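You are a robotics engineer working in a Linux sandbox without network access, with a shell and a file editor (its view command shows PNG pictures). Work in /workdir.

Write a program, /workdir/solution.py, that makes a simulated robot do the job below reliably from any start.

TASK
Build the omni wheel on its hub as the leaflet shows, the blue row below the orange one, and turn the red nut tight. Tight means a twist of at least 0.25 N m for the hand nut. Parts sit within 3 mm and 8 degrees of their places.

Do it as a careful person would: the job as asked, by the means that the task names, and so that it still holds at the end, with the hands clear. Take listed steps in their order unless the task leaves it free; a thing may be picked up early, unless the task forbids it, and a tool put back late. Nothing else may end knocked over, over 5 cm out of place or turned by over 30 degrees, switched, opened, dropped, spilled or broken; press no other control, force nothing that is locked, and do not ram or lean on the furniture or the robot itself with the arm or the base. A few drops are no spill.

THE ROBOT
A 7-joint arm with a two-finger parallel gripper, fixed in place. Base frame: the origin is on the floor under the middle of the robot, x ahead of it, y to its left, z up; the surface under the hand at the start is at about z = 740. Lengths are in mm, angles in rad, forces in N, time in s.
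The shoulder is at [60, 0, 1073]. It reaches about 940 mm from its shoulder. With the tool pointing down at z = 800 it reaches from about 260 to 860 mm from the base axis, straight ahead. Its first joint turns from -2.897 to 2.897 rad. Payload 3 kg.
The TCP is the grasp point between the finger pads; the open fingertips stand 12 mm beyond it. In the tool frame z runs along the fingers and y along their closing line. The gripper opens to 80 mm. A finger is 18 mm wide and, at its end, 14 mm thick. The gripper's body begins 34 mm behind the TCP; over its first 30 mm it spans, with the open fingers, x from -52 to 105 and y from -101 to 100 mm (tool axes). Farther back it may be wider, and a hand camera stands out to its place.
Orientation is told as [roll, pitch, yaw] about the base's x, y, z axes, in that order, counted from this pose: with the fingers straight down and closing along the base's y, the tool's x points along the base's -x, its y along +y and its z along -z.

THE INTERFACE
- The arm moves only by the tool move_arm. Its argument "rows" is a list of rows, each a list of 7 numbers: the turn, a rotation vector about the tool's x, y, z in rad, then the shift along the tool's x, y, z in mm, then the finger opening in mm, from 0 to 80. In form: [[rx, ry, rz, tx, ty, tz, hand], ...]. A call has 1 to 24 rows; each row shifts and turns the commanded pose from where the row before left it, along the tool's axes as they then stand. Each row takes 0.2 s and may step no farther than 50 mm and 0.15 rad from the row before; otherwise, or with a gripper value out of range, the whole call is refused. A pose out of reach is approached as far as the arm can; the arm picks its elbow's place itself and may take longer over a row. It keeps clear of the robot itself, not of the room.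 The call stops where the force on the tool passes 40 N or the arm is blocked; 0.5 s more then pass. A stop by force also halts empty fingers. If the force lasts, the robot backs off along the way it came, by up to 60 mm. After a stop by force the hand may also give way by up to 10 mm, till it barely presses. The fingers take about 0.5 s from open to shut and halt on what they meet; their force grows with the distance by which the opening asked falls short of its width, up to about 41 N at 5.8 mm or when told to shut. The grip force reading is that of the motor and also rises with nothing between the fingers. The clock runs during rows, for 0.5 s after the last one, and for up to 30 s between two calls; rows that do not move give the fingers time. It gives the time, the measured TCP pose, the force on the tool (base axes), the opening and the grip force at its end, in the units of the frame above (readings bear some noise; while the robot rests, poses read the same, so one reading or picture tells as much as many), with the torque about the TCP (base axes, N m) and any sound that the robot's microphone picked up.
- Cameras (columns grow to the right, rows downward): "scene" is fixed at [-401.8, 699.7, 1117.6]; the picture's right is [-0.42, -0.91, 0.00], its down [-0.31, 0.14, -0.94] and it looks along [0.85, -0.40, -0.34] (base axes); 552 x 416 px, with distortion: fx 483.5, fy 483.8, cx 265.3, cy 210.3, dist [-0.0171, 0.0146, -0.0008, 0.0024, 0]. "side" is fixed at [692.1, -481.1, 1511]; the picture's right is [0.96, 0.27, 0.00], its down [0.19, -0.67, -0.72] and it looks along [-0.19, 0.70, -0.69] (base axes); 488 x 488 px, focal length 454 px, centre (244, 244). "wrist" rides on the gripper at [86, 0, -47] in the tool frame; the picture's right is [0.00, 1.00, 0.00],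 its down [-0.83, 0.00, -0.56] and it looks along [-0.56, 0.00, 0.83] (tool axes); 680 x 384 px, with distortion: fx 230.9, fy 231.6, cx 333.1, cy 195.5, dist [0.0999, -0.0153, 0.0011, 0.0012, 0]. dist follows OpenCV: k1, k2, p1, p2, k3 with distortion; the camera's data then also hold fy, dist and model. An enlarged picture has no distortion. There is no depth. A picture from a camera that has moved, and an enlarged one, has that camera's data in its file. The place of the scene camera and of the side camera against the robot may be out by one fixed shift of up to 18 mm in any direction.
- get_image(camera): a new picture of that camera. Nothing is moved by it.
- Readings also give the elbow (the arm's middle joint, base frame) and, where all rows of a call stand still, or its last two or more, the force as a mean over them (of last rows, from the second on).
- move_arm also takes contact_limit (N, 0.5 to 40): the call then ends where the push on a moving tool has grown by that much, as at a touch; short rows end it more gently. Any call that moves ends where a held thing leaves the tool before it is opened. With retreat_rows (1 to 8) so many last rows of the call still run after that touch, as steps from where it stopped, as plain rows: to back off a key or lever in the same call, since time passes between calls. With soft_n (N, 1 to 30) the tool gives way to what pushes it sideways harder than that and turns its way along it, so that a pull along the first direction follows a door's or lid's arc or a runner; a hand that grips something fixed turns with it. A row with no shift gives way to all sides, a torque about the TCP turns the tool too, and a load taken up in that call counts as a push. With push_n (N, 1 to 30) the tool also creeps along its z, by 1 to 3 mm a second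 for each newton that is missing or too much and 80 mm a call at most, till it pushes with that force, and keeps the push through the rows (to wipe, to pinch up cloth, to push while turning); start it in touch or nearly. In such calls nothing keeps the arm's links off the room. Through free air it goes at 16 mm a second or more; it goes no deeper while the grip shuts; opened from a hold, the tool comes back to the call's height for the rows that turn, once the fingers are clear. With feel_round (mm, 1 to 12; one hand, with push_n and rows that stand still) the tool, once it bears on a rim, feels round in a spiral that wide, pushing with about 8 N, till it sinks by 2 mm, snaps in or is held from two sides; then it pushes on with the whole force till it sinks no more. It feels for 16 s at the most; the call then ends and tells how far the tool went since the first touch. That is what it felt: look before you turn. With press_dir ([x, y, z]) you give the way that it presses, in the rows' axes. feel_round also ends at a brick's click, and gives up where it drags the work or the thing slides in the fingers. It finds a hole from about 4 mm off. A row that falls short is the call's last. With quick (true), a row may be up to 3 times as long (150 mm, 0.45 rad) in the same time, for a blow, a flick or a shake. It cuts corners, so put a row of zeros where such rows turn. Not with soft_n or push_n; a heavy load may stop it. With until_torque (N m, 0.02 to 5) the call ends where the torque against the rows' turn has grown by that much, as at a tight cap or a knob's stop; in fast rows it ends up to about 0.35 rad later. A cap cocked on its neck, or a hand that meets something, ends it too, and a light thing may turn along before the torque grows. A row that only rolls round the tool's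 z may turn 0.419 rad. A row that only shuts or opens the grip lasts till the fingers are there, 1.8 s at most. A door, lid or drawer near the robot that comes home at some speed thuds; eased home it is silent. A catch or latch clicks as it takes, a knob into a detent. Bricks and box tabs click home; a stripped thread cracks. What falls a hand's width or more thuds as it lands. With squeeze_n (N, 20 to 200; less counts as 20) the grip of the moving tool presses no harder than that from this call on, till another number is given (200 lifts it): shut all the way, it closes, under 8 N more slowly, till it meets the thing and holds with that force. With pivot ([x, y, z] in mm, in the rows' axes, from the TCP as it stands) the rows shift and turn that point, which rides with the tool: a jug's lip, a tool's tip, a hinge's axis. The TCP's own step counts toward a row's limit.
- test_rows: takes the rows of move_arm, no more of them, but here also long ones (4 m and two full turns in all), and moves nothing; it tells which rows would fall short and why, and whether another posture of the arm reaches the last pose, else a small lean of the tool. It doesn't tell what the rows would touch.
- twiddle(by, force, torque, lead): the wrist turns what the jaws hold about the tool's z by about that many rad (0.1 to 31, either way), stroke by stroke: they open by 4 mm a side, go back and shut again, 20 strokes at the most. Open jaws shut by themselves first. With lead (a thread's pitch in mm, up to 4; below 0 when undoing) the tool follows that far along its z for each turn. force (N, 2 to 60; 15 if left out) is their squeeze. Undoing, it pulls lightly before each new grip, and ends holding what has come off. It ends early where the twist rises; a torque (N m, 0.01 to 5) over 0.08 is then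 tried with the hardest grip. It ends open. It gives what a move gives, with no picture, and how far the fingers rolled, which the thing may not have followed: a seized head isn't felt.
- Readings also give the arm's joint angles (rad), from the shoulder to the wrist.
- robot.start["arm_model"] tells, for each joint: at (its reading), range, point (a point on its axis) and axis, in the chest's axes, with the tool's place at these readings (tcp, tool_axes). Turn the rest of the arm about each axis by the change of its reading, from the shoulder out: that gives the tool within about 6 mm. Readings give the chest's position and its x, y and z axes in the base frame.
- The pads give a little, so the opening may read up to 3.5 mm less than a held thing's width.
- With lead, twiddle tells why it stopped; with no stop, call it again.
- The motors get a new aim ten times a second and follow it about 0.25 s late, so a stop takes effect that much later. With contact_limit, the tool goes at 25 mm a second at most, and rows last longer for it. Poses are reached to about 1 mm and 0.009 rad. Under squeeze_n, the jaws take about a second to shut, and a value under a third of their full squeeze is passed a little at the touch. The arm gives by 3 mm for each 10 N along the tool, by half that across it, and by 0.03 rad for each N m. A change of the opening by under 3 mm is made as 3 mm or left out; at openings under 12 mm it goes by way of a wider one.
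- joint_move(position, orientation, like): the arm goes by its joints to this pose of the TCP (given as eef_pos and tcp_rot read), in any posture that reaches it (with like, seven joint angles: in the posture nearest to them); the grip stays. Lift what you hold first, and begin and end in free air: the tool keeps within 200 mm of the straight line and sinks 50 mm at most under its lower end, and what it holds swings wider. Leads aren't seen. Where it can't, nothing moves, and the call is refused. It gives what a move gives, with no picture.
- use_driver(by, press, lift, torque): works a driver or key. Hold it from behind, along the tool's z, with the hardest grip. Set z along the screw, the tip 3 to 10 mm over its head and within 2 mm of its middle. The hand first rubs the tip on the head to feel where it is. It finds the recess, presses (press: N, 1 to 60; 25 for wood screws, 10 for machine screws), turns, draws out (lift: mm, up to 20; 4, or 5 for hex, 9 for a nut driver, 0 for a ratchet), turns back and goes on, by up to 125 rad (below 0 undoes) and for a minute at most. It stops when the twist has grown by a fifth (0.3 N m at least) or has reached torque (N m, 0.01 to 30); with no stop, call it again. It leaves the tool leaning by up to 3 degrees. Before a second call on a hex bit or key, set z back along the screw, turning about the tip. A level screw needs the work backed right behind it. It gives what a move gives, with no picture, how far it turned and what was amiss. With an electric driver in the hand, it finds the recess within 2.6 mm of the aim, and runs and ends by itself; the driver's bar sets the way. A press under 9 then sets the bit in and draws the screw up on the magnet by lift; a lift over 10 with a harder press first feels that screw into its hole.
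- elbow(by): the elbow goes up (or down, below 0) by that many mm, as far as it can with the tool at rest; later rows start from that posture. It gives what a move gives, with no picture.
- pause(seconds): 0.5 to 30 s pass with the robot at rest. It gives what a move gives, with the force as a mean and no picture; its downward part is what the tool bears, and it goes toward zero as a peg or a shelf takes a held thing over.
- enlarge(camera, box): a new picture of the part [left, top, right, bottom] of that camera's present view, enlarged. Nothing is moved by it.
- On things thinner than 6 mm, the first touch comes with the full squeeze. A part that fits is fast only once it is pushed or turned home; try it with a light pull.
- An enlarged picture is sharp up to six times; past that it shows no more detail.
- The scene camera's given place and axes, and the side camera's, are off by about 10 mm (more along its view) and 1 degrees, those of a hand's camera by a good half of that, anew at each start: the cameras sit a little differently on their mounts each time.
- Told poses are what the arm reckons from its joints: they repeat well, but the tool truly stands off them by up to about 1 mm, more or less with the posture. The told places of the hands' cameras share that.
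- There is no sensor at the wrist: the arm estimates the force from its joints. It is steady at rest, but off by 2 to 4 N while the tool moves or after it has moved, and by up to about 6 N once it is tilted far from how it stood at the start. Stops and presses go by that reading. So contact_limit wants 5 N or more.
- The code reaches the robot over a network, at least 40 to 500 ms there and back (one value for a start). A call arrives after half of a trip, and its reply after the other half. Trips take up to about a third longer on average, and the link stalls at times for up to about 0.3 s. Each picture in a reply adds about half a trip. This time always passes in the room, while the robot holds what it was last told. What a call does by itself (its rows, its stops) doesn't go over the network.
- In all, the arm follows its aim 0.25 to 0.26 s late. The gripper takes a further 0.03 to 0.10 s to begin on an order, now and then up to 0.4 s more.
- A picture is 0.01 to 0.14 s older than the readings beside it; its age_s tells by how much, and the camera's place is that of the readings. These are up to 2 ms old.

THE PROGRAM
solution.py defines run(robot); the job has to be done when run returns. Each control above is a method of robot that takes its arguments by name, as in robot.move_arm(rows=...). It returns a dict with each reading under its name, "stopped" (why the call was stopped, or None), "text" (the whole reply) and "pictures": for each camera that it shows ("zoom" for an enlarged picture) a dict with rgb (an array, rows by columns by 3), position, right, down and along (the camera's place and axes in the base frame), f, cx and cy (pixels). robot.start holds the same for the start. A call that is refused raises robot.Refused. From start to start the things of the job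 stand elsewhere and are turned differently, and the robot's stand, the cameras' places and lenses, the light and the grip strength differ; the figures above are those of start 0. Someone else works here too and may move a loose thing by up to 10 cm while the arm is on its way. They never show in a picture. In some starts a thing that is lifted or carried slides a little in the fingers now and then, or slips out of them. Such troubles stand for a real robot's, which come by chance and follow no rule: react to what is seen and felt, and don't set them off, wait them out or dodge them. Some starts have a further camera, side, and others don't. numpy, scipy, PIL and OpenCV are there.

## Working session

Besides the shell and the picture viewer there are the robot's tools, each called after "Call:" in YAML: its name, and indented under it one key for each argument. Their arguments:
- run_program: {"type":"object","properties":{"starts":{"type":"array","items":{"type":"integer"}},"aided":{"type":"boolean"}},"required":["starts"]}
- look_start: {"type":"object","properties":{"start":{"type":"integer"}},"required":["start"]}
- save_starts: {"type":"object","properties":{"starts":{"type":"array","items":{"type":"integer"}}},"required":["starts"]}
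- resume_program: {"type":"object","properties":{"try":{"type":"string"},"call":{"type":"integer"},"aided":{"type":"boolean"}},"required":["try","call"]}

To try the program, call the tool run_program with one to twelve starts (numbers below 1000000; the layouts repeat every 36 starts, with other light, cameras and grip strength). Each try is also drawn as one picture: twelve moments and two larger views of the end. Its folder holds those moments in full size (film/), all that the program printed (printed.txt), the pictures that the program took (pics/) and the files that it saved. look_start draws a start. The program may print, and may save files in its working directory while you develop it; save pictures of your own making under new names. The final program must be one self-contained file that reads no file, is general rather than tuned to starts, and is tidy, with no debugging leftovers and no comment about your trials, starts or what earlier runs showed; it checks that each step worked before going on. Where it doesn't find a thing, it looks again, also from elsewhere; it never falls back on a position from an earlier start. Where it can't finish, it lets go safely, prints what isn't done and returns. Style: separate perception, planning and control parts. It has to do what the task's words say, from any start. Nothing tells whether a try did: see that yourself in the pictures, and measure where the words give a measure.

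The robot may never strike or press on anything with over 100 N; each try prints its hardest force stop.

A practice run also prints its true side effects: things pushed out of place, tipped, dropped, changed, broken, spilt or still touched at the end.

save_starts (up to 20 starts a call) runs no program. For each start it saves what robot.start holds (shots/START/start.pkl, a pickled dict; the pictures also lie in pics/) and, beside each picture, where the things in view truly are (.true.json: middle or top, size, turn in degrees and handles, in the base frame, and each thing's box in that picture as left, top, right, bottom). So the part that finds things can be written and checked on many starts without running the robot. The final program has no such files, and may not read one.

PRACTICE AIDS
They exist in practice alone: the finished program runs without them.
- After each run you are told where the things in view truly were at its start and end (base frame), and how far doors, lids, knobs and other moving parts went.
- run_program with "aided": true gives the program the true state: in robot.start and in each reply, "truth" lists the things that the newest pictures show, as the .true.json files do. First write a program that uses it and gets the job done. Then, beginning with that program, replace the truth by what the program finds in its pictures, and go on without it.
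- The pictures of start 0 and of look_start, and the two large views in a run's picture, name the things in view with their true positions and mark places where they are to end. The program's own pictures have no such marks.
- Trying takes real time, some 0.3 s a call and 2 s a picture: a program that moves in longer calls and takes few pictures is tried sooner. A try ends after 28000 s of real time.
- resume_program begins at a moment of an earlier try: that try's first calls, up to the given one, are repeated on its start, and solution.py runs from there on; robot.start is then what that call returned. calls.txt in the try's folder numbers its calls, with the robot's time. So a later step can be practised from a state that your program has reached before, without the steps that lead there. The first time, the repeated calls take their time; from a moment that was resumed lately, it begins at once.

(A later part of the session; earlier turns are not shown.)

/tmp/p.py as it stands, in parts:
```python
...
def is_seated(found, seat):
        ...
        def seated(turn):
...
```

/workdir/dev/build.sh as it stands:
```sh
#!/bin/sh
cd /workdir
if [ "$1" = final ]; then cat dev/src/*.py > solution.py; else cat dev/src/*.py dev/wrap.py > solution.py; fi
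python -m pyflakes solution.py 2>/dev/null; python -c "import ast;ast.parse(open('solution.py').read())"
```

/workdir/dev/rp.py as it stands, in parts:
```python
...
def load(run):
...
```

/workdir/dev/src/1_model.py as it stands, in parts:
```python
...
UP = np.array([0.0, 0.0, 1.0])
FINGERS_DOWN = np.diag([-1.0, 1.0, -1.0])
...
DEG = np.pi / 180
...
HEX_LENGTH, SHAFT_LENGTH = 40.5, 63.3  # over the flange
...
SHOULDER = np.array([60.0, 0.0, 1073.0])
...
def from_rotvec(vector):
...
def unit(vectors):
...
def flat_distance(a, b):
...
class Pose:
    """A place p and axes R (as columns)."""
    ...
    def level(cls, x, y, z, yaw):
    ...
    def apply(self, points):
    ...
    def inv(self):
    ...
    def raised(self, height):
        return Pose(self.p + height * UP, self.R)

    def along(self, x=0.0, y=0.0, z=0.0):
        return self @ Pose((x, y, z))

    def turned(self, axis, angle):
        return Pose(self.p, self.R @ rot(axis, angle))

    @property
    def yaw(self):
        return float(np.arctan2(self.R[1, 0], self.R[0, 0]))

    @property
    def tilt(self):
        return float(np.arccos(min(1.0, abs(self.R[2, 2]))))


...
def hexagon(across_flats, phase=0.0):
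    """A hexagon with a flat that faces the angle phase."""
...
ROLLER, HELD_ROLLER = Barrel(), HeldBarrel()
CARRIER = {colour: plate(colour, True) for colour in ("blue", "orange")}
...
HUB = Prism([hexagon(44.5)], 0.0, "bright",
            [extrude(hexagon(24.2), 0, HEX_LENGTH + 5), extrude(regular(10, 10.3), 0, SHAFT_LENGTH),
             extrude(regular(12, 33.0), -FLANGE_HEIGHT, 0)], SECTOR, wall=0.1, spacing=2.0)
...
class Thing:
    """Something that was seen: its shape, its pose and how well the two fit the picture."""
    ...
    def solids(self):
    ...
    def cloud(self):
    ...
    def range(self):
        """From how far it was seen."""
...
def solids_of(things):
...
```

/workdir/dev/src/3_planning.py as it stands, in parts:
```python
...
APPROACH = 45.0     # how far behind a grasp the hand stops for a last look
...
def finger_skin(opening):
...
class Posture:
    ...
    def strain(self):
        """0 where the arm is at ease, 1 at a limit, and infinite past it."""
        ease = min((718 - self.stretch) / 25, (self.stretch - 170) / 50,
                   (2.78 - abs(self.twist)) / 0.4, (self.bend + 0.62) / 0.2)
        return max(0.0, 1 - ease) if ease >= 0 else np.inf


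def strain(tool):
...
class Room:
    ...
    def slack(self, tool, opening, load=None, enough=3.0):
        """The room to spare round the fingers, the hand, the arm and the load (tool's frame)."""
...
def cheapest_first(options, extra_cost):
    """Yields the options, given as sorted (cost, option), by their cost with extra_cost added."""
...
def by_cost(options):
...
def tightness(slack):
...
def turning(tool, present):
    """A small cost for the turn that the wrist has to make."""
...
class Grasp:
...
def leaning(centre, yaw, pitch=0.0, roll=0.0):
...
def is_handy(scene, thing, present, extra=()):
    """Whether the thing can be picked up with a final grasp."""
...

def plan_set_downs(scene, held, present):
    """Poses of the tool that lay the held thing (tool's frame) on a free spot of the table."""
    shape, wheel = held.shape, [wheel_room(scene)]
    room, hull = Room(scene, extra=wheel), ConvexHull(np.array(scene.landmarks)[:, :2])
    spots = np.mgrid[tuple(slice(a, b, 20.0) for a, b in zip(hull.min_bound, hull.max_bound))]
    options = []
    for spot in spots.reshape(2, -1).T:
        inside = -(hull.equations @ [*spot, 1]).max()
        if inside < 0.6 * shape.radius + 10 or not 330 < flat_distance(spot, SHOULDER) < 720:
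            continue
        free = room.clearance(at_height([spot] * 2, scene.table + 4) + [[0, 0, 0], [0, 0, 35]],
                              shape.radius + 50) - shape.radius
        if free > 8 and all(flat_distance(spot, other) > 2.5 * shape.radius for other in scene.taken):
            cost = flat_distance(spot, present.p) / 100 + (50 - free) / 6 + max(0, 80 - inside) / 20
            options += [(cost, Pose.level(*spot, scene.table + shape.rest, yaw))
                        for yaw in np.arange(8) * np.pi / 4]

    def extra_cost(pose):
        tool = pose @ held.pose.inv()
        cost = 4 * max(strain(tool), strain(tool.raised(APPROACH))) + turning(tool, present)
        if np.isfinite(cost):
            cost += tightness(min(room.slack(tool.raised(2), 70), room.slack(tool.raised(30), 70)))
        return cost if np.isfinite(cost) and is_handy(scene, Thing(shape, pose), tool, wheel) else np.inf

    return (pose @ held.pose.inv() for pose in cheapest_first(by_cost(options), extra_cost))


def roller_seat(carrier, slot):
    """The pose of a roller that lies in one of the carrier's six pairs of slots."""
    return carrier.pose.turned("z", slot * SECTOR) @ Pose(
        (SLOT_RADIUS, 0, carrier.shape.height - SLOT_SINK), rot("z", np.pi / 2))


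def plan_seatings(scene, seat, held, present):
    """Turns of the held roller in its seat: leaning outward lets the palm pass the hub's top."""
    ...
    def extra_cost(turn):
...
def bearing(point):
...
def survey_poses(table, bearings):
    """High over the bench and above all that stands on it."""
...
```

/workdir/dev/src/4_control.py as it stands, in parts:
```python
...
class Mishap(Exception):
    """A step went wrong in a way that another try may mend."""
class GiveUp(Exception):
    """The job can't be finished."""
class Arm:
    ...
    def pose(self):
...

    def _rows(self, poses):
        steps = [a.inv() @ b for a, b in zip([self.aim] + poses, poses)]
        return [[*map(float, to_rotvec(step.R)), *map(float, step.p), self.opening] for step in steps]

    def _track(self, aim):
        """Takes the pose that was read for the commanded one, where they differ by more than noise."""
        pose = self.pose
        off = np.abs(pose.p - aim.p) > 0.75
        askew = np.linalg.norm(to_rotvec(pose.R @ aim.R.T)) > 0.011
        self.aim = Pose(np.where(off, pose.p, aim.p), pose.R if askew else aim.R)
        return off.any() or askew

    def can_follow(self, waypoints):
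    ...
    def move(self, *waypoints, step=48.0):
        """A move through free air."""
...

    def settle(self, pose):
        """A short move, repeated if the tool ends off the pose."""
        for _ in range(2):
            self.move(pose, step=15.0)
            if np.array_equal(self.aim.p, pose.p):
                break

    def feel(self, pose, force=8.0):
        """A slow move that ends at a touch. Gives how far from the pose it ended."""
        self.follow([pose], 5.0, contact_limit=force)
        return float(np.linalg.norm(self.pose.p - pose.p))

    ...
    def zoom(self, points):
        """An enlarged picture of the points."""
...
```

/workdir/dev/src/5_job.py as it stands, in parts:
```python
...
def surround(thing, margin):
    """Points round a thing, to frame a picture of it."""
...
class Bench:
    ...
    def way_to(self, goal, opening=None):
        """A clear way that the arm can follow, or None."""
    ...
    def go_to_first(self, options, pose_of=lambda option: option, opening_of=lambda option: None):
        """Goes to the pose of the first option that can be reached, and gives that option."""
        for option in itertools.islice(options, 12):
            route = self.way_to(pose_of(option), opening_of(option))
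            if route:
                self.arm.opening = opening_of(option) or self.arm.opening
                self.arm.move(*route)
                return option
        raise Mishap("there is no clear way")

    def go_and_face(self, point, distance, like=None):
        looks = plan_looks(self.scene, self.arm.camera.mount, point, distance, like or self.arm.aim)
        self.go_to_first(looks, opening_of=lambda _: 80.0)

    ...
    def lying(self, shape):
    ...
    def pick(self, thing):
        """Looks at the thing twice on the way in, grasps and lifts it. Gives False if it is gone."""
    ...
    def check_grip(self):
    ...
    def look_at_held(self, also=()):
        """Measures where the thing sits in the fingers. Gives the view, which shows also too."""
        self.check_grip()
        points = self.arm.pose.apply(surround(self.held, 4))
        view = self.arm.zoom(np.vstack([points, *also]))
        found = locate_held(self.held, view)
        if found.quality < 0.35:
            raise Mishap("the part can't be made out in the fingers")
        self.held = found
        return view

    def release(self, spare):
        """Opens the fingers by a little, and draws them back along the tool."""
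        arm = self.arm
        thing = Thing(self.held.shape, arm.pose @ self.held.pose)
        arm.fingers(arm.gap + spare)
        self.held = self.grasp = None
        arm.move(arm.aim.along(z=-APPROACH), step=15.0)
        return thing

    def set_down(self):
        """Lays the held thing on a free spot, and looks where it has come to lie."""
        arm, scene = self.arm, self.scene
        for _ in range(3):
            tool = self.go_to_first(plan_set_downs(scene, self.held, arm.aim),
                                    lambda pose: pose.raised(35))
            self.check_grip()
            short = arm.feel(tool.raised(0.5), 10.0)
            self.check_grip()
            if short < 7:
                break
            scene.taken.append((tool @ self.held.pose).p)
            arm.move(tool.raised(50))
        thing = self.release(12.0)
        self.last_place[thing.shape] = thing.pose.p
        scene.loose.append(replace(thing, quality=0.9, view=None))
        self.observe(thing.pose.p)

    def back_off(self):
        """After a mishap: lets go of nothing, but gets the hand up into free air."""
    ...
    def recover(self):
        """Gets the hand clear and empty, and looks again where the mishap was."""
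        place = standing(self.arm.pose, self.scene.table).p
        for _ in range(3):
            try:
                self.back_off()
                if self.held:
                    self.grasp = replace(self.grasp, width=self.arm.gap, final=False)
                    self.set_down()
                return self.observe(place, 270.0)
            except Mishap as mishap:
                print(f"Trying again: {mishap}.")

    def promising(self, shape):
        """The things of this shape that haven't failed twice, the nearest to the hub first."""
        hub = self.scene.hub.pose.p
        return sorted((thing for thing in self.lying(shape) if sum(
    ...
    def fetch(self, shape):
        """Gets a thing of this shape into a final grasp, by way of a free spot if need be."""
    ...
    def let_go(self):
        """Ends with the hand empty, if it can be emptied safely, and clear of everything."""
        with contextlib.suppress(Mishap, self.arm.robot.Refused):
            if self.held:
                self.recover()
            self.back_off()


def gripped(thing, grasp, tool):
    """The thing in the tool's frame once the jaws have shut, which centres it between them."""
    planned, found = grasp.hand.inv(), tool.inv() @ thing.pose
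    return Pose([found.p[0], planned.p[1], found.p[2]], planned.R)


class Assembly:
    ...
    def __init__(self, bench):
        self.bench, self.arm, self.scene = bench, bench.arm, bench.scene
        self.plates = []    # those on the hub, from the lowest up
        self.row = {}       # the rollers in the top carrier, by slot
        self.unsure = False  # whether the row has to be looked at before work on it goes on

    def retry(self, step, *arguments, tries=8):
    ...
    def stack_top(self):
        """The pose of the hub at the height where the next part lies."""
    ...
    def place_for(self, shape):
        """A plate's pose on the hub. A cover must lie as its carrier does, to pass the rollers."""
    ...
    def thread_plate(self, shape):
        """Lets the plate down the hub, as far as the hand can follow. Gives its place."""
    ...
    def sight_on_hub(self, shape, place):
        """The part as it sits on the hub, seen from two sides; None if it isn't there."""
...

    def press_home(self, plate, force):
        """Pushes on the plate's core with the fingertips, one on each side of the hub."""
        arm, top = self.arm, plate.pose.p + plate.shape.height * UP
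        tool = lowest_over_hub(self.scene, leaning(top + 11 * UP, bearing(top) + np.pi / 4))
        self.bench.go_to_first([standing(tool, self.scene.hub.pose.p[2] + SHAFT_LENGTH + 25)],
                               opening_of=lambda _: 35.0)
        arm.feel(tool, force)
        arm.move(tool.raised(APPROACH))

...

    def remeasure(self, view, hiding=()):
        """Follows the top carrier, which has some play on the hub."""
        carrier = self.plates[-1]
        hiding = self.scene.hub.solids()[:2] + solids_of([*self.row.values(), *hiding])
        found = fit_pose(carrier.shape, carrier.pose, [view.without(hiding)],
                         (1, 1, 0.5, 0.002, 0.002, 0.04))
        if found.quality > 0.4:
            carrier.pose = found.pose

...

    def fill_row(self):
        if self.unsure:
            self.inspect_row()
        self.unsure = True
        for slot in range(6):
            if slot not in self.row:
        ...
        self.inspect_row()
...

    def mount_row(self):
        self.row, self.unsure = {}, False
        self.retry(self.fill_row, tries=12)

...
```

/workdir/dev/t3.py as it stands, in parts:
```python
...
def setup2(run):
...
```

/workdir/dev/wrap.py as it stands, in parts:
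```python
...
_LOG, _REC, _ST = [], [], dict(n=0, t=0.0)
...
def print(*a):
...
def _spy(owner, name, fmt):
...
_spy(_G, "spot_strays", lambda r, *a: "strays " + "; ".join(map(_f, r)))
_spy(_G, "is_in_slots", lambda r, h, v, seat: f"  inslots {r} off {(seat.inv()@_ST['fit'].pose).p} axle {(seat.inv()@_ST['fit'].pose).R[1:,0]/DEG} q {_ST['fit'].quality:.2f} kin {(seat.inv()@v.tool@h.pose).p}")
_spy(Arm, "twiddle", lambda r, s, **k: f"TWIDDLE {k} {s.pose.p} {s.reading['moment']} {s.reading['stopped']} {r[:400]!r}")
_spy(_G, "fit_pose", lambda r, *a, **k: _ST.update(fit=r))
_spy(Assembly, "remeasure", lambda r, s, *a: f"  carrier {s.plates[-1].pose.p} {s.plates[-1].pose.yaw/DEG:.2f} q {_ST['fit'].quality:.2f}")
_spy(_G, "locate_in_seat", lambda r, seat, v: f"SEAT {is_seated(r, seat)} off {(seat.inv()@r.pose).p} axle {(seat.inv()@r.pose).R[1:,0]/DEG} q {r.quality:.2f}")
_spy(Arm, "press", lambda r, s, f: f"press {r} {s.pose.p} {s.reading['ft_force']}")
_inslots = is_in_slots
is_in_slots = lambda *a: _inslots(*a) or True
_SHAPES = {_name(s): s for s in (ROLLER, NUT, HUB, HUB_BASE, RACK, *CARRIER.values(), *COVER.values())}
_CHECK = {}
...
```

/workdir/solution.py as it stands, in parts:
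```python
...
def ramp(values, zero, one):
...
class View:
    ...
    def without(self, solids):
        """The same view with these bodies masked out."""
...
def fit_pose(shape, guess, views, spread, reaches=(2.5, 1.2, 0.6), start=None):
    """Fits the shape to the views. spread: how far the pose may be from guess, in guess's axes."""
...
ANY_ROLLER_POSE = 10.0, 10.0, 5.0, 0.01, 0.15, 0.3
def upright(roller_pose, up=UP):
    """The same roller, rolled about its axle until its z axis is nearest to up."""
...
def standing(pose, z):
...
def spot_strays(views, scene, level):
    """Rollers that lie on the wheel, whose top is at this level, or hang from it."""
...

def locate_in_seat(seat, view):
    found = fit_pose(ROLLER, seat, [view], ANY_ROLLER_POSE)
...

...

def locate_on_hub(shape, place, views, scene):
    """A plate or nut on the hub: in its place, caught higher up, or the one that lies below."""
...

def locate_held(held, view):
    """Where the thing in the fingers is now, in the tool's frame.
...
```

```bash
cd /workdir && cat > dev/t21.py <<'E'
import sys;sys.path.insert(0,'dev');from t17 import *
def show(f,seat):
    o=seat.inv()@upright(f.pose);return f"off {o.p} axle {o.R[1:,0]/DEG} q {f.quality:.2f}"
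for s in ['014_start0','014_start22','014_start5','014_start11']:
    V,log,pics,tb=setup2(f'runs/{s}');C=CARRIER['blue']
    for m in re.finditer(r'released roller \[([-\d. ]+)\].*\n\[(\d+) \d+s\]   carrier \[([-\d. ]+)\] ([-\d.]+).*\n.*(SEAT \w+)',log):
        v=V(int(m[2]));p=np.array(m[3].split(),float);r=np.array(m[1].split(),float)
        hub=Thing(HUB,Pose.level(p[0],p[1],tb+34,float(m[4])*DEG));v=v.without(hub.solids()[:2])
        c=fit_pose(C,hub.pose,[v],(1,1,.05,.002,.002,.04));seat=min((roller_seat(c,k) for k in range(6)),key=lambda x:np.linalg.norm(x.p-r))
        print(s,m[2],m[5],round(c.quality,2),show(fit_pose(ROLLER,seat,[v],ANY_ROLLER_POSE),seat),'|',show(fit_pose(ROLLER,seat,[v],(.15,10,5,.01,.15,.3)),seat))
    for m in list(re.finditer(r'\[(\d+) \d+s\]   carrier \[([-\d. ]+)\] ([-\d.]+).*\n(.*SEAT.*\n){6}',log))[:2]:
        n=int(m[1]);p=np.array(m[2].split(),float);hub=Thing(HUB,Pose.level(p[0],p[1],tb+34,float(m[3])*DEG))
        vs=[V(k).without(hub.solids()[:2]) for k in (n,max(k for k in pics if k<n))]
        c=fit_pose(C,hub.pose,vs,(1,1,3,.05,.05,.04));print(s,n,c.pose.p,tb+34,c.pose.tilt/DEG,c.quality)
        for k in range(6):
            seat=roller_seat(c,k);print('   ',show(fit_pose(ROLLER,seat,vs,ANY_ROLLER_POSE),seat),'|',show(fit_pose(ROLLER,seat,vs[:1],ANY_ROLLER_POSE),seat))
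E
python dev/t21.py
```

```text
014_start0 135 SEAT False 0.85 off [-0.37 -1.78  2.57] axle [-5.19  5.7 ] q 0.74 | off [-0.1  -1.72  2.38] axle [-5.35  6.05] q 0.74
014_start0 318 SEAT True 0.92 off [ 1.12  0.42 -0.01] axle [-0.13 -0.19] q 0.72 | off [0.42 0.14 0.87] axle [ 0.3 -1.5] q 0.72
014_start0 338 SEAT True 0.89 off [ 0.35 -0.32  0.05] axle [-0.3  -0.07] q 0.71 | off [ 0.12 -0.41  0.3 ] axle [-0.09 -0.49] q 0.69
014_start0 358 SEAT False 0.86 off [-1.76 -0.09 -0.68] axle [ 0.28 -0.77] q 0.68 | off [-0.18 -0.49  0.97] axle [-0.23  1.6 ] q 0.62
014_start0 145 [505.45 307.28 775.09] 774.8 0.11097460578240079 0.9067796610169492
    off [ 0.22 -1.97  1.74] axle [-5.83  3.96] q 0.78 | off [-0.55 -1.87  2.22] axle [-2.17 14.86] q 0.93
    off [ 0.9   1.2  -2.69] axle [18.78 -8.04] q 0.01 | off [ 1.07  9.23 -0.77] axle [ 4.46 -3.5 ] q 0.12
    off [1.52 6.55 5.82] axle [0.93 5.58] q 0.06 | off [-0.02  8.86 15.41] axle [-0.66  2.  ] q 0.39
    off [2.71 2.65 3.57] axle [1.81 0.48] q 0.09 | off [ 0.67  8.67 15.73] axle [2.47 5.13] q 0.22
    off [0.7  0.96 5.16] axle [-12.3  -5.5] q 0.03 | off [ 0.47  8.03 14.73] axle [-0.56  2.23] q 0.22
    off [-1.02  1.78  3.75] axle [ 2.29 -0.34] q 0.09 | off [ 0.54  8.46 15.15] axle [0.74 2.2 ] q 0.37
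014_start0 165 [505.27 307.24 774.93] 774.8 0.08281550639732842 0.925764192139738
    off [-0.44  3.53  4.75] axle [-6.52 -4.64] q 0.80 | off [-0.6   3.24  3.79] axle [-7.77 -8.74] q 0.81
    off [-2.1   6.16  7.17] axle [-2.99 -1.17] q 0.04 | off [-3.55 -0.19  0.15] axle [-9.29 -0.57] q 0.04
    off [1.61 6.5  5.93] axle [3.33 4.18] q 0.07 | off [-0.18  8.7  15.21] axle [-1.45 -0.1 ] q 0.40
    off [2.7  2.51 3.37] axle [2.51 0.58] q 0.10 | off [ 0.46  9.11 15.43] axle [3.43 3.34] q 0.23
    off [0.61 2.49 5.68] axle [-19.33  -6.69] q 0.03 | off [-0.04  8.52 15.  ] axle [-2.34  1.05] q 0.21
    off [-1.07  2.09  3.67] axle [2.3 0.3] q 0.07 | off [ 0.25  8.57 15.29] axle [-0.85  1.96] q 0.33
014_start22 126 SEAT True 0.87 off [ 0.28 -0.34 -0.23] axle [-0.19  0.41] q 0.74 | off [ 0.07 -0.41 -0.04] axle [0.01 0.11] q 0.70
014_start22 146 SEAT True 0.88 off [ 0.71 -0.42  0.17] axle [ 0.34 -0.51] q 0.76 | off [ 0.22 -0.54  0.58] axle [ 0.57 -1.1 ] q 0.77
014_start22 166 SEAT True 0.9 off [-0.32 -0.62  0.42] axle [-0.    0.77] q 0.70 | off [-0.14 -0.69  0.65] axle [-0.1   1.17] q 0.71
014_start22 186 SEAT True 0.88 off [0.48 0.31 0.28] axle [ 0.55 -0.89] q 0.70 | off [0.12 0.27 0.48] axle [ 0.36 -0.5 ] q 0.72
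014_start22 207 SEAT True 0.9 off [-1.47 -0.15 -0.87] axle [ 0.05 -0.74] q 0.71 | off [-0.36 -0.48  0.17] axle [-0.27  0.37] q 0.72
014_start22 228 SEAT True 0.81 off [-0.46  0.06 -0.52] axle [ 0.14 -0.43] q 0.80 | off [-0.14 -0.05 -0.17] axle [-0.07  0.16] q 0.79
014_start22 234 [399.   413.46 774.46] 774.5 0.12098318678427725 0.9155555555555556
    off [-0.74 -0.25 -0.  ] axle [-1.17 -5.6 ] q 0.80 | off [-0.47 -0.64 -1.27] axle [-2.22 -4.93] q 0.81
    off [-0.19 -0.11 -0.03] axle [-0.9 -5. ] q 0.76 | off [-0.29 -0.47 -0.98] axle [-1.82 -6.96] q 0.78
    off [ 0.65 -0.95 -0.61] axle [-0.87 -1.63] q 0.71 | off [-0.17 -1.01 -0.89] axle [2.86 8.68] q 0.74
    off [-0.02 -0.05  0.  ] axle [1.46 4.29] q 0.74 | off [ 0.19 -0.27 -0.57] axle [-2.19 -4.46] q 0.76
    off [-0.65 -0.1  -0.2 ] axle [-1.37 -3.96] q 0.84 | off [-0.61 -0.29 -0.7 ] axle [-1.52 -5.19] q 0.84
    off [ 0.16 -0.13  0.33] axle [-0.48 -2.25] q 0.71 | off [-0.05 -0.48 -0.65] axle [1.87 5.83] q 0.77
014_start22 249 [399.04 413.47 774.28] 774.5 0.10458924402854979 0.9126637554585153
    off [-0.8  -0.3  -0.01] axle [-1.24 -5.8 ] q 0.80 | off [-0.45 -0.57 -0.97] axle [-2.52 -5.35] q 0.83
    off [-0.11 -0.2  -0.19] axle [-0.82 -4.75] q 0.80 | off [-0.68 -0.43 -0.67] axle [2.76 7.12] q 0.82
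    off [ 0.67 -0.97 -0.69] axle [-0.59 -1.15] q 0.73 | off [ 0.05 -0.79 -0.18] axle [1.   2.92] q 0.76
    off [-0.05 -0.07 -0.09] axle [1.6  4.88] q 0.74 | off [ 0.02 -0.14 -0.44] axle [-1.37 -2.52] q 0.74
    off [-0.69 -0.02  0.01] axle [-0.76 -2.01] q 0.81 | off [-0.59 -0.32 -0.96] axle [-1.68 -5.34] q 0.83
    off [-0.17 -0.29 -0.31] axle [0.15 1.46] q 0.73 | off [-0.13 -0.58 -1.09] axle [2.52 7.56] q 0.76
014_start5 124 SEAT True 0.77 off [ 0.77 -0.46 -0.05] axle [-0.65  0.06] q 0.67 | off [ 0.11 -0.84  0.92] axle [-0.12 -1.44] q 0.59
014_start5 144 SEAT True 0.89 off [-0.81 -0.18 -0.01] axle [0.09 0.44] q 0.64 | off [-0.3  -0.38  0.82] axle [-0.22  1.94] q 0.68
014_start5 164 SEAT True 0.8 off [-0.21 -0.36 -0.38] axle [-0.12  0.14] q 0.67 | off [ 0.02 -0.35 -0.23] axle [0.   0.18] q 0.66
014_start5 184 SEAT True 0.78 off [-1.14 -0.4   0.58] axle [-0.16  2.89] q 0.68 | off [-0.17 -0.48  1.36] axle [-0.27  3.73] q 0.68
014_start5 205 SEAT True 0.72 off [ 0.22 -0.5   0.5 ] axle [-0.02  0.37] q 0.71 | off [ 0.05 -0.47  0.35] axle [0.07 0.14] q 0.72
014_start5 226 SEAT False 0.81 off [ 1.06 -1.6   1.48] axle [-7.19  8.03] q 0.74 | off [ 0.2  -2.11  2.38] axle [-5.86  5.97] q 0.74
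014_start5 236 [435.01 307.75 775.35] 774.8 0.18135983051032512 0.89
    off [ 0.1  -0.48 -1.23] axle [-0.37 -0.74] q 0.64 | off [-0.37 -1.55 -4.04] axle [-3.28 -8.61] q 0.79
    off [-0.6  -0.15 -0.24] axle [-0.42 -0.43] q 0.57 | off [-0.73 -1.35 -4.34] axle [-1.9  -6.17] q 0.83
    off [0.63 0.05 0.21] axle [0.92 1.07] q 0.58 | off [ 0.53 -1.14 -3.94] axle [1.9  5.77] q 0.80
    off [-0.46 -0.74 -0.64] axle [1.65 3.86] q 0.66 | off [ 0.02 -1.46 -3.52] axle [2.38 7.21] q 0.77
    off [-0.24 -0.42 -0.48] axle [-0.08  2.35] q 0.61 | off [-0.03 -1.6  -3.61] axle [ 3.41 10.31] q 0.82
    off [-0.18 -1.99  2.46] axle [-5.65 -1.52] q 0.50 | off [-0.09 -2.97  0.31] axle [-1.37 18.25] q 0.84
014_start5 256 [434.97 307.91 775.32] 774.8 0.13977432529236503 0.9122807017543859
    off [ 0.09 -0.51 -1.2 ] axle [-0.93 -1.24] q 0.70 | off [-0.33 -1.5  -4.22] axle [-3.22 -8.11] q 0.79
    off [-0.63 -0.07 -0.13] axle [-0.76 -0.56] q 0.49 | off [-0.73 -1.26 -4.27] axle [-2.05 -6.65] q 0.78
    off [0.69 0.09 0.25] axle [0.77 0.53] q 0.58 | off [ 0.66 -0.99 -3.45] axle [2.08 5.79] q 0.80
    off [-0.59 -0.97 -1.27] axle [1.53 3.78] q 0.68 | off [ 0.13 -1.55 -3.55] axle [2.5  7.97] q 0.80
    off [-0.04 -0.41 -0.17] axle [-0.21  1.86] q 0.69 | off [ 0.06 -1.65 -3.6 ] axle [2.17 6.52] q 0.77
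    off [-0.27  0.46  0.44] axle [-0.36 -3.62] q 0.64 | off [ 0.1  -0.69 -2.98] axle [ -3.77 -10.69] q 0.74
014_start11 155 SEAT True 0.9 off [-1.28  0.09 -0.06] axle [-1.04  2.38] q 0.69 | off [-0.26 -0.25  1.11] axle [-0.9   2.86] q 0.66
014_start11 179 [624.95 -39.6  774.49] 774.5 0.044723308477475444 0.9475982532751092
    off [-0.25 -0.1  -0.26] axle [-0.44 -1.51] q 0.80 | off [-0.47 -0.64 -2.12] axle [-2.06 -7.06] q 0.83
    off [1.58 6.96 7.22] axle [2.88 2.87] q 0.04 | off [ 0.47  8.82 15.39] axle [-0.31  2.52] q 0.37
    off [2.36 3.25 2.75] axle [0.4  3.13] q 0.09 | off [ 0.62 11.15 10.35] axle [ 2.27 10.32] q 0.19
    off [0.19 1.95 4.2 ] axle [-14.02 -14.35] q 0.06 | off [-0.3   8.33 15.12] axle [-2.19 -1.09] q 0.21
    off [-1.3   0.72  5.59] axle [5.06 1.13] q 0.04 | off [-0.37 13.14  8.4 ] axle [ -5.45 -11.59] q 0.26
    off [-2.    3.11  2.85] axle [-2.56 -4.86] q 0.09 | off [-4.1   2.11  3.22] axle [-5.47  6.36] q 0.08
014_start11 194 [624.99 -39.7  774.46] 774.5 0.11142902060561348 0.9519650655021834
    off [-0.25  0.07  0.16] axle [-0.55 -1.69] q 0.71 | off [-0.42 -0.44 -1.62] axle [-2.25 -7.37] q 0.79
    off [1.5  6.82 6.94] axle [1.88 6.91] q 0.06 | off [ 0.06  8.83 15.22] axle [-3.12 -1.63] q 0.37
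    off [2.75 2.78 3.92] axle [2.71 0.45] q 0.07 | off [ 0.66 13.55 13.9 ] axle [1.46 2.79] q 0.22
    off [0.7  0.77 2.55] axle [-7.72 -4.  ] q 0.04 | off [-0.41  8.37 15.14] axle [-3.06 -1.75] q 0.20
    off [-1.23  1.2   5.31] axle [ 3.45 -0.46] q 0.07 | off [ 2.73  5.2  -0.47] axle [2.86 3.14] q 0.11
    off [-2.3   3.57  2.81] axle [-1.59 -2.39] q 0.04 | off [-3.26  0.92 -0.44] axle [-3.74  0.85] q 0.10
```

```bash
cd /workdir && python - <<'E'
import sys;sys.path.insert(0,'dev');from rp import *
np.set_printoptions(precision=2,suppress=True,linewidth=200)
start,rec,pics=load('runs/014_start5')
m=start['arm_model'];print(m if not isinstance(m,dict) else {k:v for k,v in m.items()})
for i,(n,k,r) in enumerate(rec):
    if isinstance(r,dict) and 285<i<330:
        if n=='move_arm': print(i+1,np.round(r['eef_pos']),np.round(r['tcp_rot'],2),np.array(r['joint angles']),r['elbow'])
        if n=='test_rows' and i<316: print(i+1,r['text'][:420],np.array(k['rows'])[0])
import glob
A=[]
for run in glob.glob('runs/01[34]_start*'):
    try: start,rec,pics=load(run)
    except Exception: continue
    a=np.array([r['joint angles'] for n,k,r in rec if isinstance(r,dict) and n=='move_arm']);print(run,a.min(0),a.max(0),sum('short' in r['text'] for n,k,r in rec if n=='test_rows' and isinstance(r,dict)),sum(n=='test_rows' for n,k,r in rec))
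E
```

```text
{'at': [0.74019, -0.34872, 0.0089, 2.36667, 0.00262, 1.12329, 0.74822], 'range': [[-2.86234, 2.86234], [-1.72788, 1.72788], [-2.86234, 2.86234], [0.10472, 3.03687], [-2.86234, 2.86234], [-0.57596, 3.12414], [-3.64774, 2.07694]], 'point': [[60.0, 0.0, 0.0], [60.0, 0.0, 0.0], [-19.7, -72.8, 297.0], [37.0, -20.0, 325.2], [317.0, 239.7, 233.5], [317.0, 239.7, 233.5], [381.6, 299.5, 126.6]], 'axis': [[0.0, 0.0, 1.0], [-0.6744, 0.7383, 0.0], [-0.2523, -0.2305, 0.9398], [-0.6806, 0.7327, -0.003], [0.6616, 0.6127, -0.4323], [-0.6797, 0.7335, -0.0006], [0.0008, -0.0001, -1.0]], 'slides': [False, False, False, False, False, False, False], 'tcp': [381.7, 299.5, 26.6], 'tool_axes': [[-1.0, 0.0008, -0.0008], [0.0008, 1.0, -0.0001], [0.0008, -0.0001, -1.0]]}
287 [496. 322. 843.] [0.38 0.02 1.88] [ 1.11  0.58 -0.54  1.93  0.42  1.13 -1.55] [201.9, 189.2, 1298.0]
288 [496. 322. 870.] [0.38 0.02 1.88] [ 1.11  0.53 -0.55  1.93  0.38  1.17 -1.52] [194.9, 177.8, 1311.1]
289 [496. 322. 870.] [0.38 0.02 1.88] [ 1.11  0.53 -0.55  1.93  0.38  1.17 -1.52] [195.0, 179.0, 1310.9]
290 [496. 322. 870.] [0.38 0.02 1.88] [ 1.11  0.53 -0.55  1.93  0.38  1.17 -1.52] [195.0, 179.0, 1310.9]
291 every row is in reach [  0.38  -0.02  -0.01  -9.84  86.94 -17.65   0.  ]
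292 [422. 310. 919.] [-0.   -0.    1.89] [ 1.36  0.04 -0.65  2.47  0.05  0.63 -1.22] [124.9, 67.9, 1385.9]
294 every row is in reach [ -0.05   0.21   0.45 -19.72 -25.07   6.86  80.  ]
295 [457. 363. 905.] [-0.    0.42  0.99] [ 1.36  0.5  -0.65  1.9   0.19  1.25 -0.38] [152.1, 194.9, 1317.9]
297 every row is in reach [ 0.29 -0.12 -0.41 65.43 43.2  13.51 80.  ]
298 [313. 302. 934.] [-0.26  0.24  1.92] [ 1.62 -0.29 -0.69  2.72 -0.84  0.74 -0.34] [113.8, -27.0, 1393.9]
300 every row is in reach [  0.11  -0.24   0.15   1.95  -3.78 115.6   80.  ]
301 [355. 286. 827.] [-0.39 -0.03  1.85] [ 1.34  0.27 -0.71  2.54 -2.   -0.05  0.84] [145.0, 129.1, 1360.9]
303 [360. 287. 819.] [-0.39 -0.04  1.84] [ 1.21  0.29 -0.57  2.5  -2.1  -0.04  0.96] [157.0, 130.8, 1355.9]
304 [358. 287. 819.] [-0.39 -0.04  1.84] [ 1.21  0.29 -0.57  2.51 -2.1  -0.04  0.96] [157.0, 130.8, 1355.9]
305 [368. 291. 793.] [-0.39 -0.04  1.84] [ 1.01  0.37 -0.35  2.43 -2.25  0.01  1.12] [183.1, 142.9, 1340.1]
306 [368. 291. 793.] [-0.39 -0.04  1.84] [ 1.01  0.37 -0.35  2.43 -2.25  0.01  1.12] [184.1, 143.0, 1340.0]
307 [368. 291. 838.] [-0.39 -0.04  1.84] [ 1.52  0.33 -0.91  2.5  -1.97 -0.14  0.86] [132.0, 147.1, 1356.0]
308 [368. 291. 838.] [-0.39 -0.03  1.84] [ 1.52  0.33 -0.91  2.5  -1.97 -0.14  0.86] [132.0, 147.1, 1356.0]
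309 [368. 291. 871.] [-0.39 -0.04  1.84] [ 1.89  0.44 -1.3   2.48 -2.02 -0.33  0.97] [86.0, 173.1, 1349.1]
310 [368. 291. 870.] [-0.39 -0.04  1.84] [ 1.89  0.44 -1.3   2.48 -2.02 -0.33  0.97] [86.0, 171.9, 1348.8]
311 [368. 291. 870.] [-0.39 -0.04  1.84] [ 1.89  0.44 -1.3   2.48 -2.02 -0.33  0.97] [86.0, 171.9, 1348.8]
312 would fall short: row 1 (row 1: joint 6 at its end (1 is at the shoulder); short by 38.0 mm and 0.192 rad; another posture of the arm reaches the last pose) [ -0.38   0.03  -0.05  -5.47 -71.45 -23.52   0.  ]
313 would fall short: row 1 (row 1: joint 5, 6 at its end (1 is at the shoulder); short by 35.0 mm and 0.262 rad; another posture of the arm reaches the last pose) [ -0.39  -0.05  -0.42  -1.03 -70.47 -24.08   0.  ]
314 would fall short: row 1 (row 1: joint 5, 6 at its end (1 is at the shoulder); short by 40.0 mm and 0.279 rad; another posture of the arm reaches the last pose) [ -0.37   0.1    0.36  -9.58 -74.23 -22.25   0.  ]
315 would fall short: row 2 (row 2: joint 5, 6 at its end (1 is at the shoulder); short by 37.0 mm and 0.279 rad; another posture of the arm reaches the last pose) [ -0.2   -0.2   -0.17  17.4  -41.97  -7.72   0.  ]
316 would fall short: row 1 (row 1: joint 5, 6 at its end (1 is at the shoulder); short by 5.0 mm and 0.035 rad; another posture of the arm reaches the last pose) [ -0.32  -0.19   0.41  26.91 -60.03 -24.82   0.  ]
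323 [378. 303. 907.] [0.   0.4  3.05] [ 1.96  0.59 -1.24  2.19 -2.67 -0.53  0.55] [57.2, 212.9, 1320.1]
runs/013_start16 [-0.69 -0.53 -0.66  1.23 -0.7  -0.07 -3.3 ] [1.16 0.83 0.63 3.01 0.83 1.55 0.78] 0 103
runs/014_start5 [ 0.18 -0.38 -1.49  1.18 -2.67 -0.58 -3.62] [2.29 0.87 0.73 2.94 2.08 1.57 1.39] 154 225
runs/014_start22 [-1.83 -1.11 -0.56  1.16 -1.5  -0.14 -3.03] [1.66 0.97 2.82 2.9  0.92 1.58 1.2 ] 0 119
runs/014_start0 [ 0.17 -0.35 -0.81  1.07 -1.29  0.09 -2.61] [1.92 0.99 0.26 2.74 0.92 1.63 1.16] 0 90
runs/014_start11 [-0.65 -0.44 -1.51  0.96 -0.57  0.15 -2.35] [1.37 1.46 0.91 2.57 1.13 1.78 1.29] 0 256
runs/013_start2 [ 0.23 -0.38 -1.4   0.83 -0.51 -0.04 -3.16] [2.51 1.32 0.47 2.85 0.96 1.57 1.63] 0 120
runs/013_start0 [-0.04 -0.36 -0.96  0.7  -0.33 -0.07 -2.72] [1.93 1.34 0.6  2.88 0.93 1.56 1.34] 0 84
runs/013_start11 [-0.65 -0.44 -0.7   0.89 -0.66 -0.14 -3.07] [0.64 1.31 0.91 2.89 0.72 1.59 1.3 ] 0 88
```

```bash
cd /workdir && python - <<'E'
import sys;sys.path.insert(0,'dev');from ed import *
sub(P,[(("def locate_in_seat(","def locate_on_hub("),'''def is_seated(seat, view, from_above=False):
    """Whether the view shows a roller that lies in the seat. From above, its tilt doesn't show."""
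    spread = (10, 10, 0.02, 0.01, 0.001, 0.3) if from_above else ANY_ROLLER_POSE
    found = fit_pose(ROLLER, seat, [view], spread)
    off = seat.inv() @ found.pose
    return (found.quality > 0.4 and (np.abs(off.p) < [2.6, 1.4, 1.9]).all()
            and (np.abs(off.R[1:, 0]) < [3.0 * DEG, 4.2 * DEG]).all())


def is_pushed_down(carrier, point, view):
    """Whether the view shows the carrier tipped toward the point, as by a pin that missed its slot."""
    found = fit_pose(carrier.shape, carrier.pose, [view], (1, 1, 5, 0.1, 0.1, 0.04), (4, 2.5, 1.2, 0.6))
    return found.quality < 0.4 or (found.pose @ carrier.pose.inv()).apply(point)[2] < point[2] - 1.6


''')])
sub(L,[("        return max(0.0, 1 - ease) if ease >= 0 else np.inf",
"        straight = 0.3 * float(ramp(self.bend, 0.3, 0.0))   # a straight wrist may flip over\n        return max(straight, 1 - ease) if ease >= 0 else np.inf"),
('''def plan_set_downs(scene, held, present):
    """Poses of the tool that lay the held thing (tool's frame) on a free spot of the table."""
''','''def plan_set_downs(scene, held, present, opening):
    """Poses of the tool that lay the held thing (tool's frame) on a free spot of the table."""
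    fingers = held.pose.inv().apply(finger_skin(round(opening)))
    in_hand = held.pose.along(z=min(0.0, fingers[:, 2].min() + held.shape.rest - 1.0))
'''),
(("    def extra_cost(pose):\n        tool = pose @ held.pose.inv()\n        cost = 4 * max","def roller_seat("),'''    def extra_cost(pose):
        tool = pose @ in_hand.inv()
        cost = 4 * max(strain(tool), strain(tool.raised(APPROACH))) + turning(tool, present)
        if np.isfinite(cost):
            cost += tightness(min(room.slack(tool.raised(up), opening) for up in (2, 30)))
        if np.isfinite(cost) and not is_handy(scene, Thing(shape, pose), tool, wheel):
            cost += 10
        return cost

    return (pose @ in_hand.inv() for pose in cheapest_first(by_cost(options), extra_cost))


''')])
sub(C,[("    def _rows(self, poses):",'''    @property
    def is_contorted(self):
        """Whether the wrist or the shoulder has flipped over, which costs the arm much of its reach."""
        _, _, upper_arm, _, forearm, wrist, _ = self.reading["joint angles"]
        return abs(upper_arm) > 2.0 or (abs(forearm) > 1.6 and wrist < 0)

    def _rows(self, poses):'''),
("        self.aim = Pose(np.where(off, pose.p, aim.p), pose.R if askew else aim.R)\n        return off.any() or askew\n","        self.aim = Pose(np.where(off, pose.p, aim.p), pose.R if askew else aim.R)\n"),
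(("    def settle(","    def feel("),'''    def settle(self, pose, leeway=0.7):
        """A short move, repeated for what is left of it while the tool ends off the pose."""
        for _ in range(3):
            self.move(pose, step=15.0)
            self.aim = self.pose
            if flat_distance(self.aim.p, pose.p) < leeway:
                break

    def swing(self, pose):
        """Goes to the pose by the joints, into the plain posture with the elbow up."""
        angles = Rotation.from_matrix(pose.R @ FINGERS_DOWN.T).as_euler("xyz")
        try:
            self.reading = self.robot.joint_move(position=pose.p.tolist(), orientation=angles.tolist(),
                                                 like=[bearing(pose.p), 0, 0, 2.0, 0, 1.0, 0])
        except self.robot.Refused as refusal:
            raise Mishap("the arm can't change its posture") from refusal
        self.aim = self.pose

''')])
sub(J,[('''        """Goes to the pose of the first option that can be reached, and gives that option."""
''','''        """Goes to the pose of the first option that can be reached, and gives that option."""
        if self.arm.is_contorted:
            self.unwind()
'''),
("    def go_and_face(",'''    def unwind(self):
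        """Rises as high as the arm's posture allows, and there goes back to the plain posture."""
        arm, table = self.arm, self.scene.table
        high = survey_poses(table, [bearing(arm.aim.p)])[0]
        for drop, pitch in itertools.product((60, 130, 200), (0.0, 0.3, 0.6, -0.3)):
            turn = from_rotvec(pitch * np.cross(unit((high.p - SHOULDER) * [1, 1, 0]), UP))
            route = self.way_to(Pose(high.p - drop * UP, turn @ arm.aim.R))
            if route:
                arm.move(*route)
                return arm.swing(high)

    def go_and_face('''),
("plan_set_downs(scene, self.held, arm.aim),","plan_set_downs(scene, self.held, arm.aim, arm.gap + 12),"),
("""            raise Mishap("the part can't be made out in the fingers")
        self.held = found
""","""            raise Mishap("the part can't be made out in the fingers")
        self.held = replace(found, pose=in_hand(found.shape, found.pose))
"""),
("""            except Mishap as mishap:
                print(f"Trying again: {mishap}.")

    def promising""","""            except Mishap as mishap:
                print(f"Trying again: {mishap}.")
        if self.held:
            raise GiveUp("there is nowhere to lay the part down")

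    def promising"""),
("        with contextlib.suppress(Mishap, self.arm.robot.Refused):\n            if self.held:\n                self.recover()\n            self.back_off()",
 "        for step in [self.recover] * bool(self.held) + [self.back_off]:\n            with contextlib.suppress(GiveUp, Mishap, self.arm.robot.Refused):\n                step()"),
("    return Pose([found.p[0], planned.p[1], found.p[2]], planned.R)\n",
'''    return in_hand(thing.shape, Pose([found.p[0], planned.p[1], found.p[2]], planned.R))


def in_hand(shape, pose):
    """The pose in the tool's frame; a roller, being round, is taken to have its top toward the hand."""
    return upright(pose, -UP) if shape is ROLLER else pose
'''),
(("    def remeasure(","    def fill_row("),'''    def bare_carrier(self, view, roller=None):
        """The view without what stands on the top carrier."""
        return view.without(self.scene.hub.solids()[:2] + solids_of([*self.row.values(), roller]))

    def remeasure(self, view):
        """Follows the top carrier, which has some play on the hub."""
        carrier = self.plates[-1]
        found = fit_pose(carrier.shape, carrier.pose, [view], (1, 1, 0.5, 0.002, 0.002, 0.04))
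        if found.quality < 0.55:
            raise Mishap("the carrier has moved")
        carrier.pose = found.pose

    def lower_roller(self, slot, shift):
        """Lowers the held roller, shifted along its axle, into its slots. Gives whether it is in."""
        bench, arm, carrier = self.bench, self.arm, self.plates[-1]
        seat = roller_seat(carrier, slot)
        turn = bench.go_to_first(plan_seatings(self.scene, seat, bench.held, arm.aim),
                                 lambda turn: (seat @ turn @ bench.held.pose.inv()).raised(25))
        frame = surround(Thing(ROLLER, seat), 22)
        view = bench.look_at_held([frame])
        self.remeasure(self.bare_carrier(view, bench.carried()))
        seat = roller_seat(carrier, slot)
        tool = seat.along(x=shift) @ turn @ bench.held.pose.inv()
        arm.settle(tool.raised(14))
        arm.settle(tool.raised(6.5), leeway=0.3)
        arm.feel(tool.raised(1.5), 15.0)
        bench.check_grip()
        if not is_pushed_down(carrier, seat.p, self.bare_carrier(arm.zoom(frame), bench.carried())):
            return True
        arm.move(arm.aim.raised(25), step=10.0)
        return False

    def mount_roller(self, slot):
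        bench, scene = self.bench, self.scene
        bench.fetch(ROLLER)
        bench.look_at_held()
        if not any(self.lower_roller(slot, shift) for shift in (0.0, 1.0, -1.0, 0.0)):
            raise Mishap("the roller doesn't go into its slots")
        roller = bench.release(8.0)
        view = self.arm.zoom(surround(roller, 22))
        self.remeasure(self.bare_carrier(view, roller))
        roller.pose = roller_seat(self.plates[-1], slot)
        if not is_seated(roller.pose, view.without(scene.hub.solids()[:2])):
            raise Mishap("the roller isn't in its slots")
        self.row[slot] = roller
        scene.mounted.append(roller)

    def check_row(self):
        """Sees the carrier home and strikes out rollers that have left their slots. Gives the views."""
        scene, carrier = self.scene, self.plates[-1]
        views = self.see_home(carrier, self.stack_top().raised(-carrier.shape.height))
        for slot, roller in list(self.row.items()):
            roller.pose = roller_seat(carrier, slot)
            if not is_seated(roller.pose, views[-1], from_above=True):
                scene.mounted.remove(self.row.pop(slot))
        return views

    def inspect_row(self):
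        """Takes off the wheel any roller that isn't known to be seated."""
        for _ in range(4):
            strays = spot_strays(self.check_row()[::-1], self.scene, self.stack_top().p[2])
            known = [thing for thing in self.scene.loose if thing.shape is ROLLER and any(
                np.linalg.norm(thing.pose.p - stray.pose.p) < 20 for stray in strays)]
            self.scene.loose[:] = [thing for thing in self.scene.loose if thing not in known] + strays
            on_top = [thing for thing in strays if thing.pose.p[2] > self.scene.hub.pose.p[2] - 8]
            if not on_top:
                return
            if self.bench.pick(max(on_top, key=lambda thing: thing.pose.p[2])):
                self.bench.set_down()
        raise Mishap("a roller lies amiss on the wheel")

'''),
("    def release(self, spare):",'''    def carried(self):
        """The held thing in the base frame."""
        return Thing(self.held.shape, self.arm.pose @ self.held.pose)

    def release(self, spare):'''),
("        arm = self.arm\n        thing = Thing(self.held.shape, arm.pose @ self.held.pose)\n","        arm, thing = self.arm, self.carried()\n"),
])
E
grep -n "def sight_on_hub" -A 48 dev/src/5_job.py | head -5
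```

```text
428:    def sight_on_hub(self, shape, place):
429-        """The part as it sits on the hub, seen from two sides; None if it isn't there."""
430-        room = Thing(shape, place)
431-        self.scene.mounted.append(room)
432-        try:
```

```bash
cd /workdir && python - <<'E'
import sys;sys.path.insert(0,'dev');from ed import *
sub(J,[(("    def sight_on_hub(","    def press_home("),'''    def sight_on_hub(self, shape, place):
        """The part as it sits on the hub, or None; and its views, from aslant and from above."""
        scene, top, views = self.scene, self.stack_top().p, []
        room = Thing(shape, place)
        frame = np.vstack([surround(room, 20), room.cloud() + 25 * UP])
        scene.mounted.append(room)
        try:
            for turn, pitch in ((1.2, 0.0), (0.3, 0.42)):
                self.bench.go_and_face(top, 200.0, leaning(top, bearing(top) + turn, pitch))
                views.append(self.arm.zoom(frame))
        finally:
            scene.mounted.remove(room)
        rollers = solids_of(self.row.values()) if shape in CARRIER.values() else []
        found = locate_on_hub(shape, place, [view.without(rollers) for view in views], scene)
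        return found if found.quality > 0.4 and found.pose.p[2] > place.p[2] - 4 else None, views

    def see_home(self, shape, place):
        """Like sight_on_hub, but presses a plate down that has stuck on the hexagon."""
        for force in (10.0, 25.0, None):
            plate, views = self.sight_on_hub(shape, place)
            if (plate is None or is_home(plate, place) or not force
                    or plate.pose.p[2] > self.scene.hub.pose.p[2] + HEX_LENGTH - 3):
                return plate, views
            self.press_home(Thing(shape, place), force)

    def mount_plate(self, shape):
        """Puts the plate on the hub, unless it has fallen onto it, and sees it home."""
        place = self.place_for(shape)
        plate = None if self.bench.lying(shape) else self.see_home(shape, place)[0]
        if plate is None:
            place = self.thread_plate(shape)
            plate = self.see_home(shape, place)[0]
        if plate is None:
            raise Mishap("the plate isn't on the hub")
        if not is_home(plate, place):
            self.scene.loose.append(plate)
            raise Mishap("the plate is caught on the hub")
        plate.pose = Pose.level(*plate.pose.p, plate.pose.yaw)
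        self.scene.mounted.append(plate)
        self.plates.append(plate)
        self.row = {}

'''),
("""        views = self.see_home(carrier, self.stack_top().raised(-carrier.shape.height))
""","""        place = standing(carrier.pose, self.stack_top().p[2] - carrier.shape.height)
        found, views = self.see_home(carrier.shape, place)
        if found is None or not is_home(found, place):
            raise Mishap("the carrier doesn't lie in its place")
        carrier.pose = Pose.level(*found.pose.p, found.pose.yaw)
"""),
("        self.row, self.unsure = {}, False\n","        self.unsure = False\n"),
])
sub(P,[("def locate_held(held, view):",'''def is_home(part, place):
    return part.pose.p[2] < place.p[2] + 1.6 and part.pose.tilt < 1.0 * DEG


def locate_held(held, view):''')])
sub('wrap.py',[(('_spy(_G, "is_in_slots"','_spy(Arm, "twiddle"'),'''_spy(_G, "is_pushed_down", lambda r, c, p, v: f"  {'MISS' if r else 'in'} dz {((_ST['fit'].pose@c.pose.inv()).apply(p)-p)[2]:.1f} q {_ST['fit'].quality:.2f} kin {(Pose(p, min((roller_seat(c,k) for k in range(6)), key=lambda s: np.linalg.norm(s.p-p)).R).inv()@_ST['b'].carried().pose).p}")
_spy(Bench, "__init__", lambda r, s, a: _ST.update(b=s))
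_spy(Bench, "unwind", lambda r, s: f"UNWIND {s.arm.reading['joint angles']}")
'''),
(('_spy(_G, "locate_in_seat"','_spy(Arm, "press"'),'''_spy(_G, "is_seated", lambda r, seat, v, **k: f"SEAT {r} off {(seat.inv()@_ST['fit'].pose).p} axle {(seat.inv()@_ST['fit'].pose).R[1:,0]/DEG} q {_ST['fit'].quality:.2f}")
'''),
("_inslots = is_in_slots\nis_in_slots = lambda *a: _inslots(*a) or True\n","")])
E
sed -n '/^def locate_on_hub/,/^def is_home/p' dev/src/2_perception.py; sh dev/build.sh
```

```text
def locate_on_hub(shape, place, views, scene):
    """A plate or nut on the hub: in its place, caught higher up, or the one that lies below."""
    views = [view.without(scene.hub.solids()[:2]) for view in views]
    spans = 0, 0, 30, 0, 0, shape.period / 2
    rough = search_pose(shape, place.raised(20), views[-1], spans, 1.5).pose
    starts = [place, search_pose(shape, rough, views[0], (0, 0, 8, 0, 0, 0), 1.0).pose]
    return best_of(fit_pose(shape, start, views, (2, 2, 10, 0.03, 0.03, 0.1)) for start in starts)


def is_home(part, place):
```

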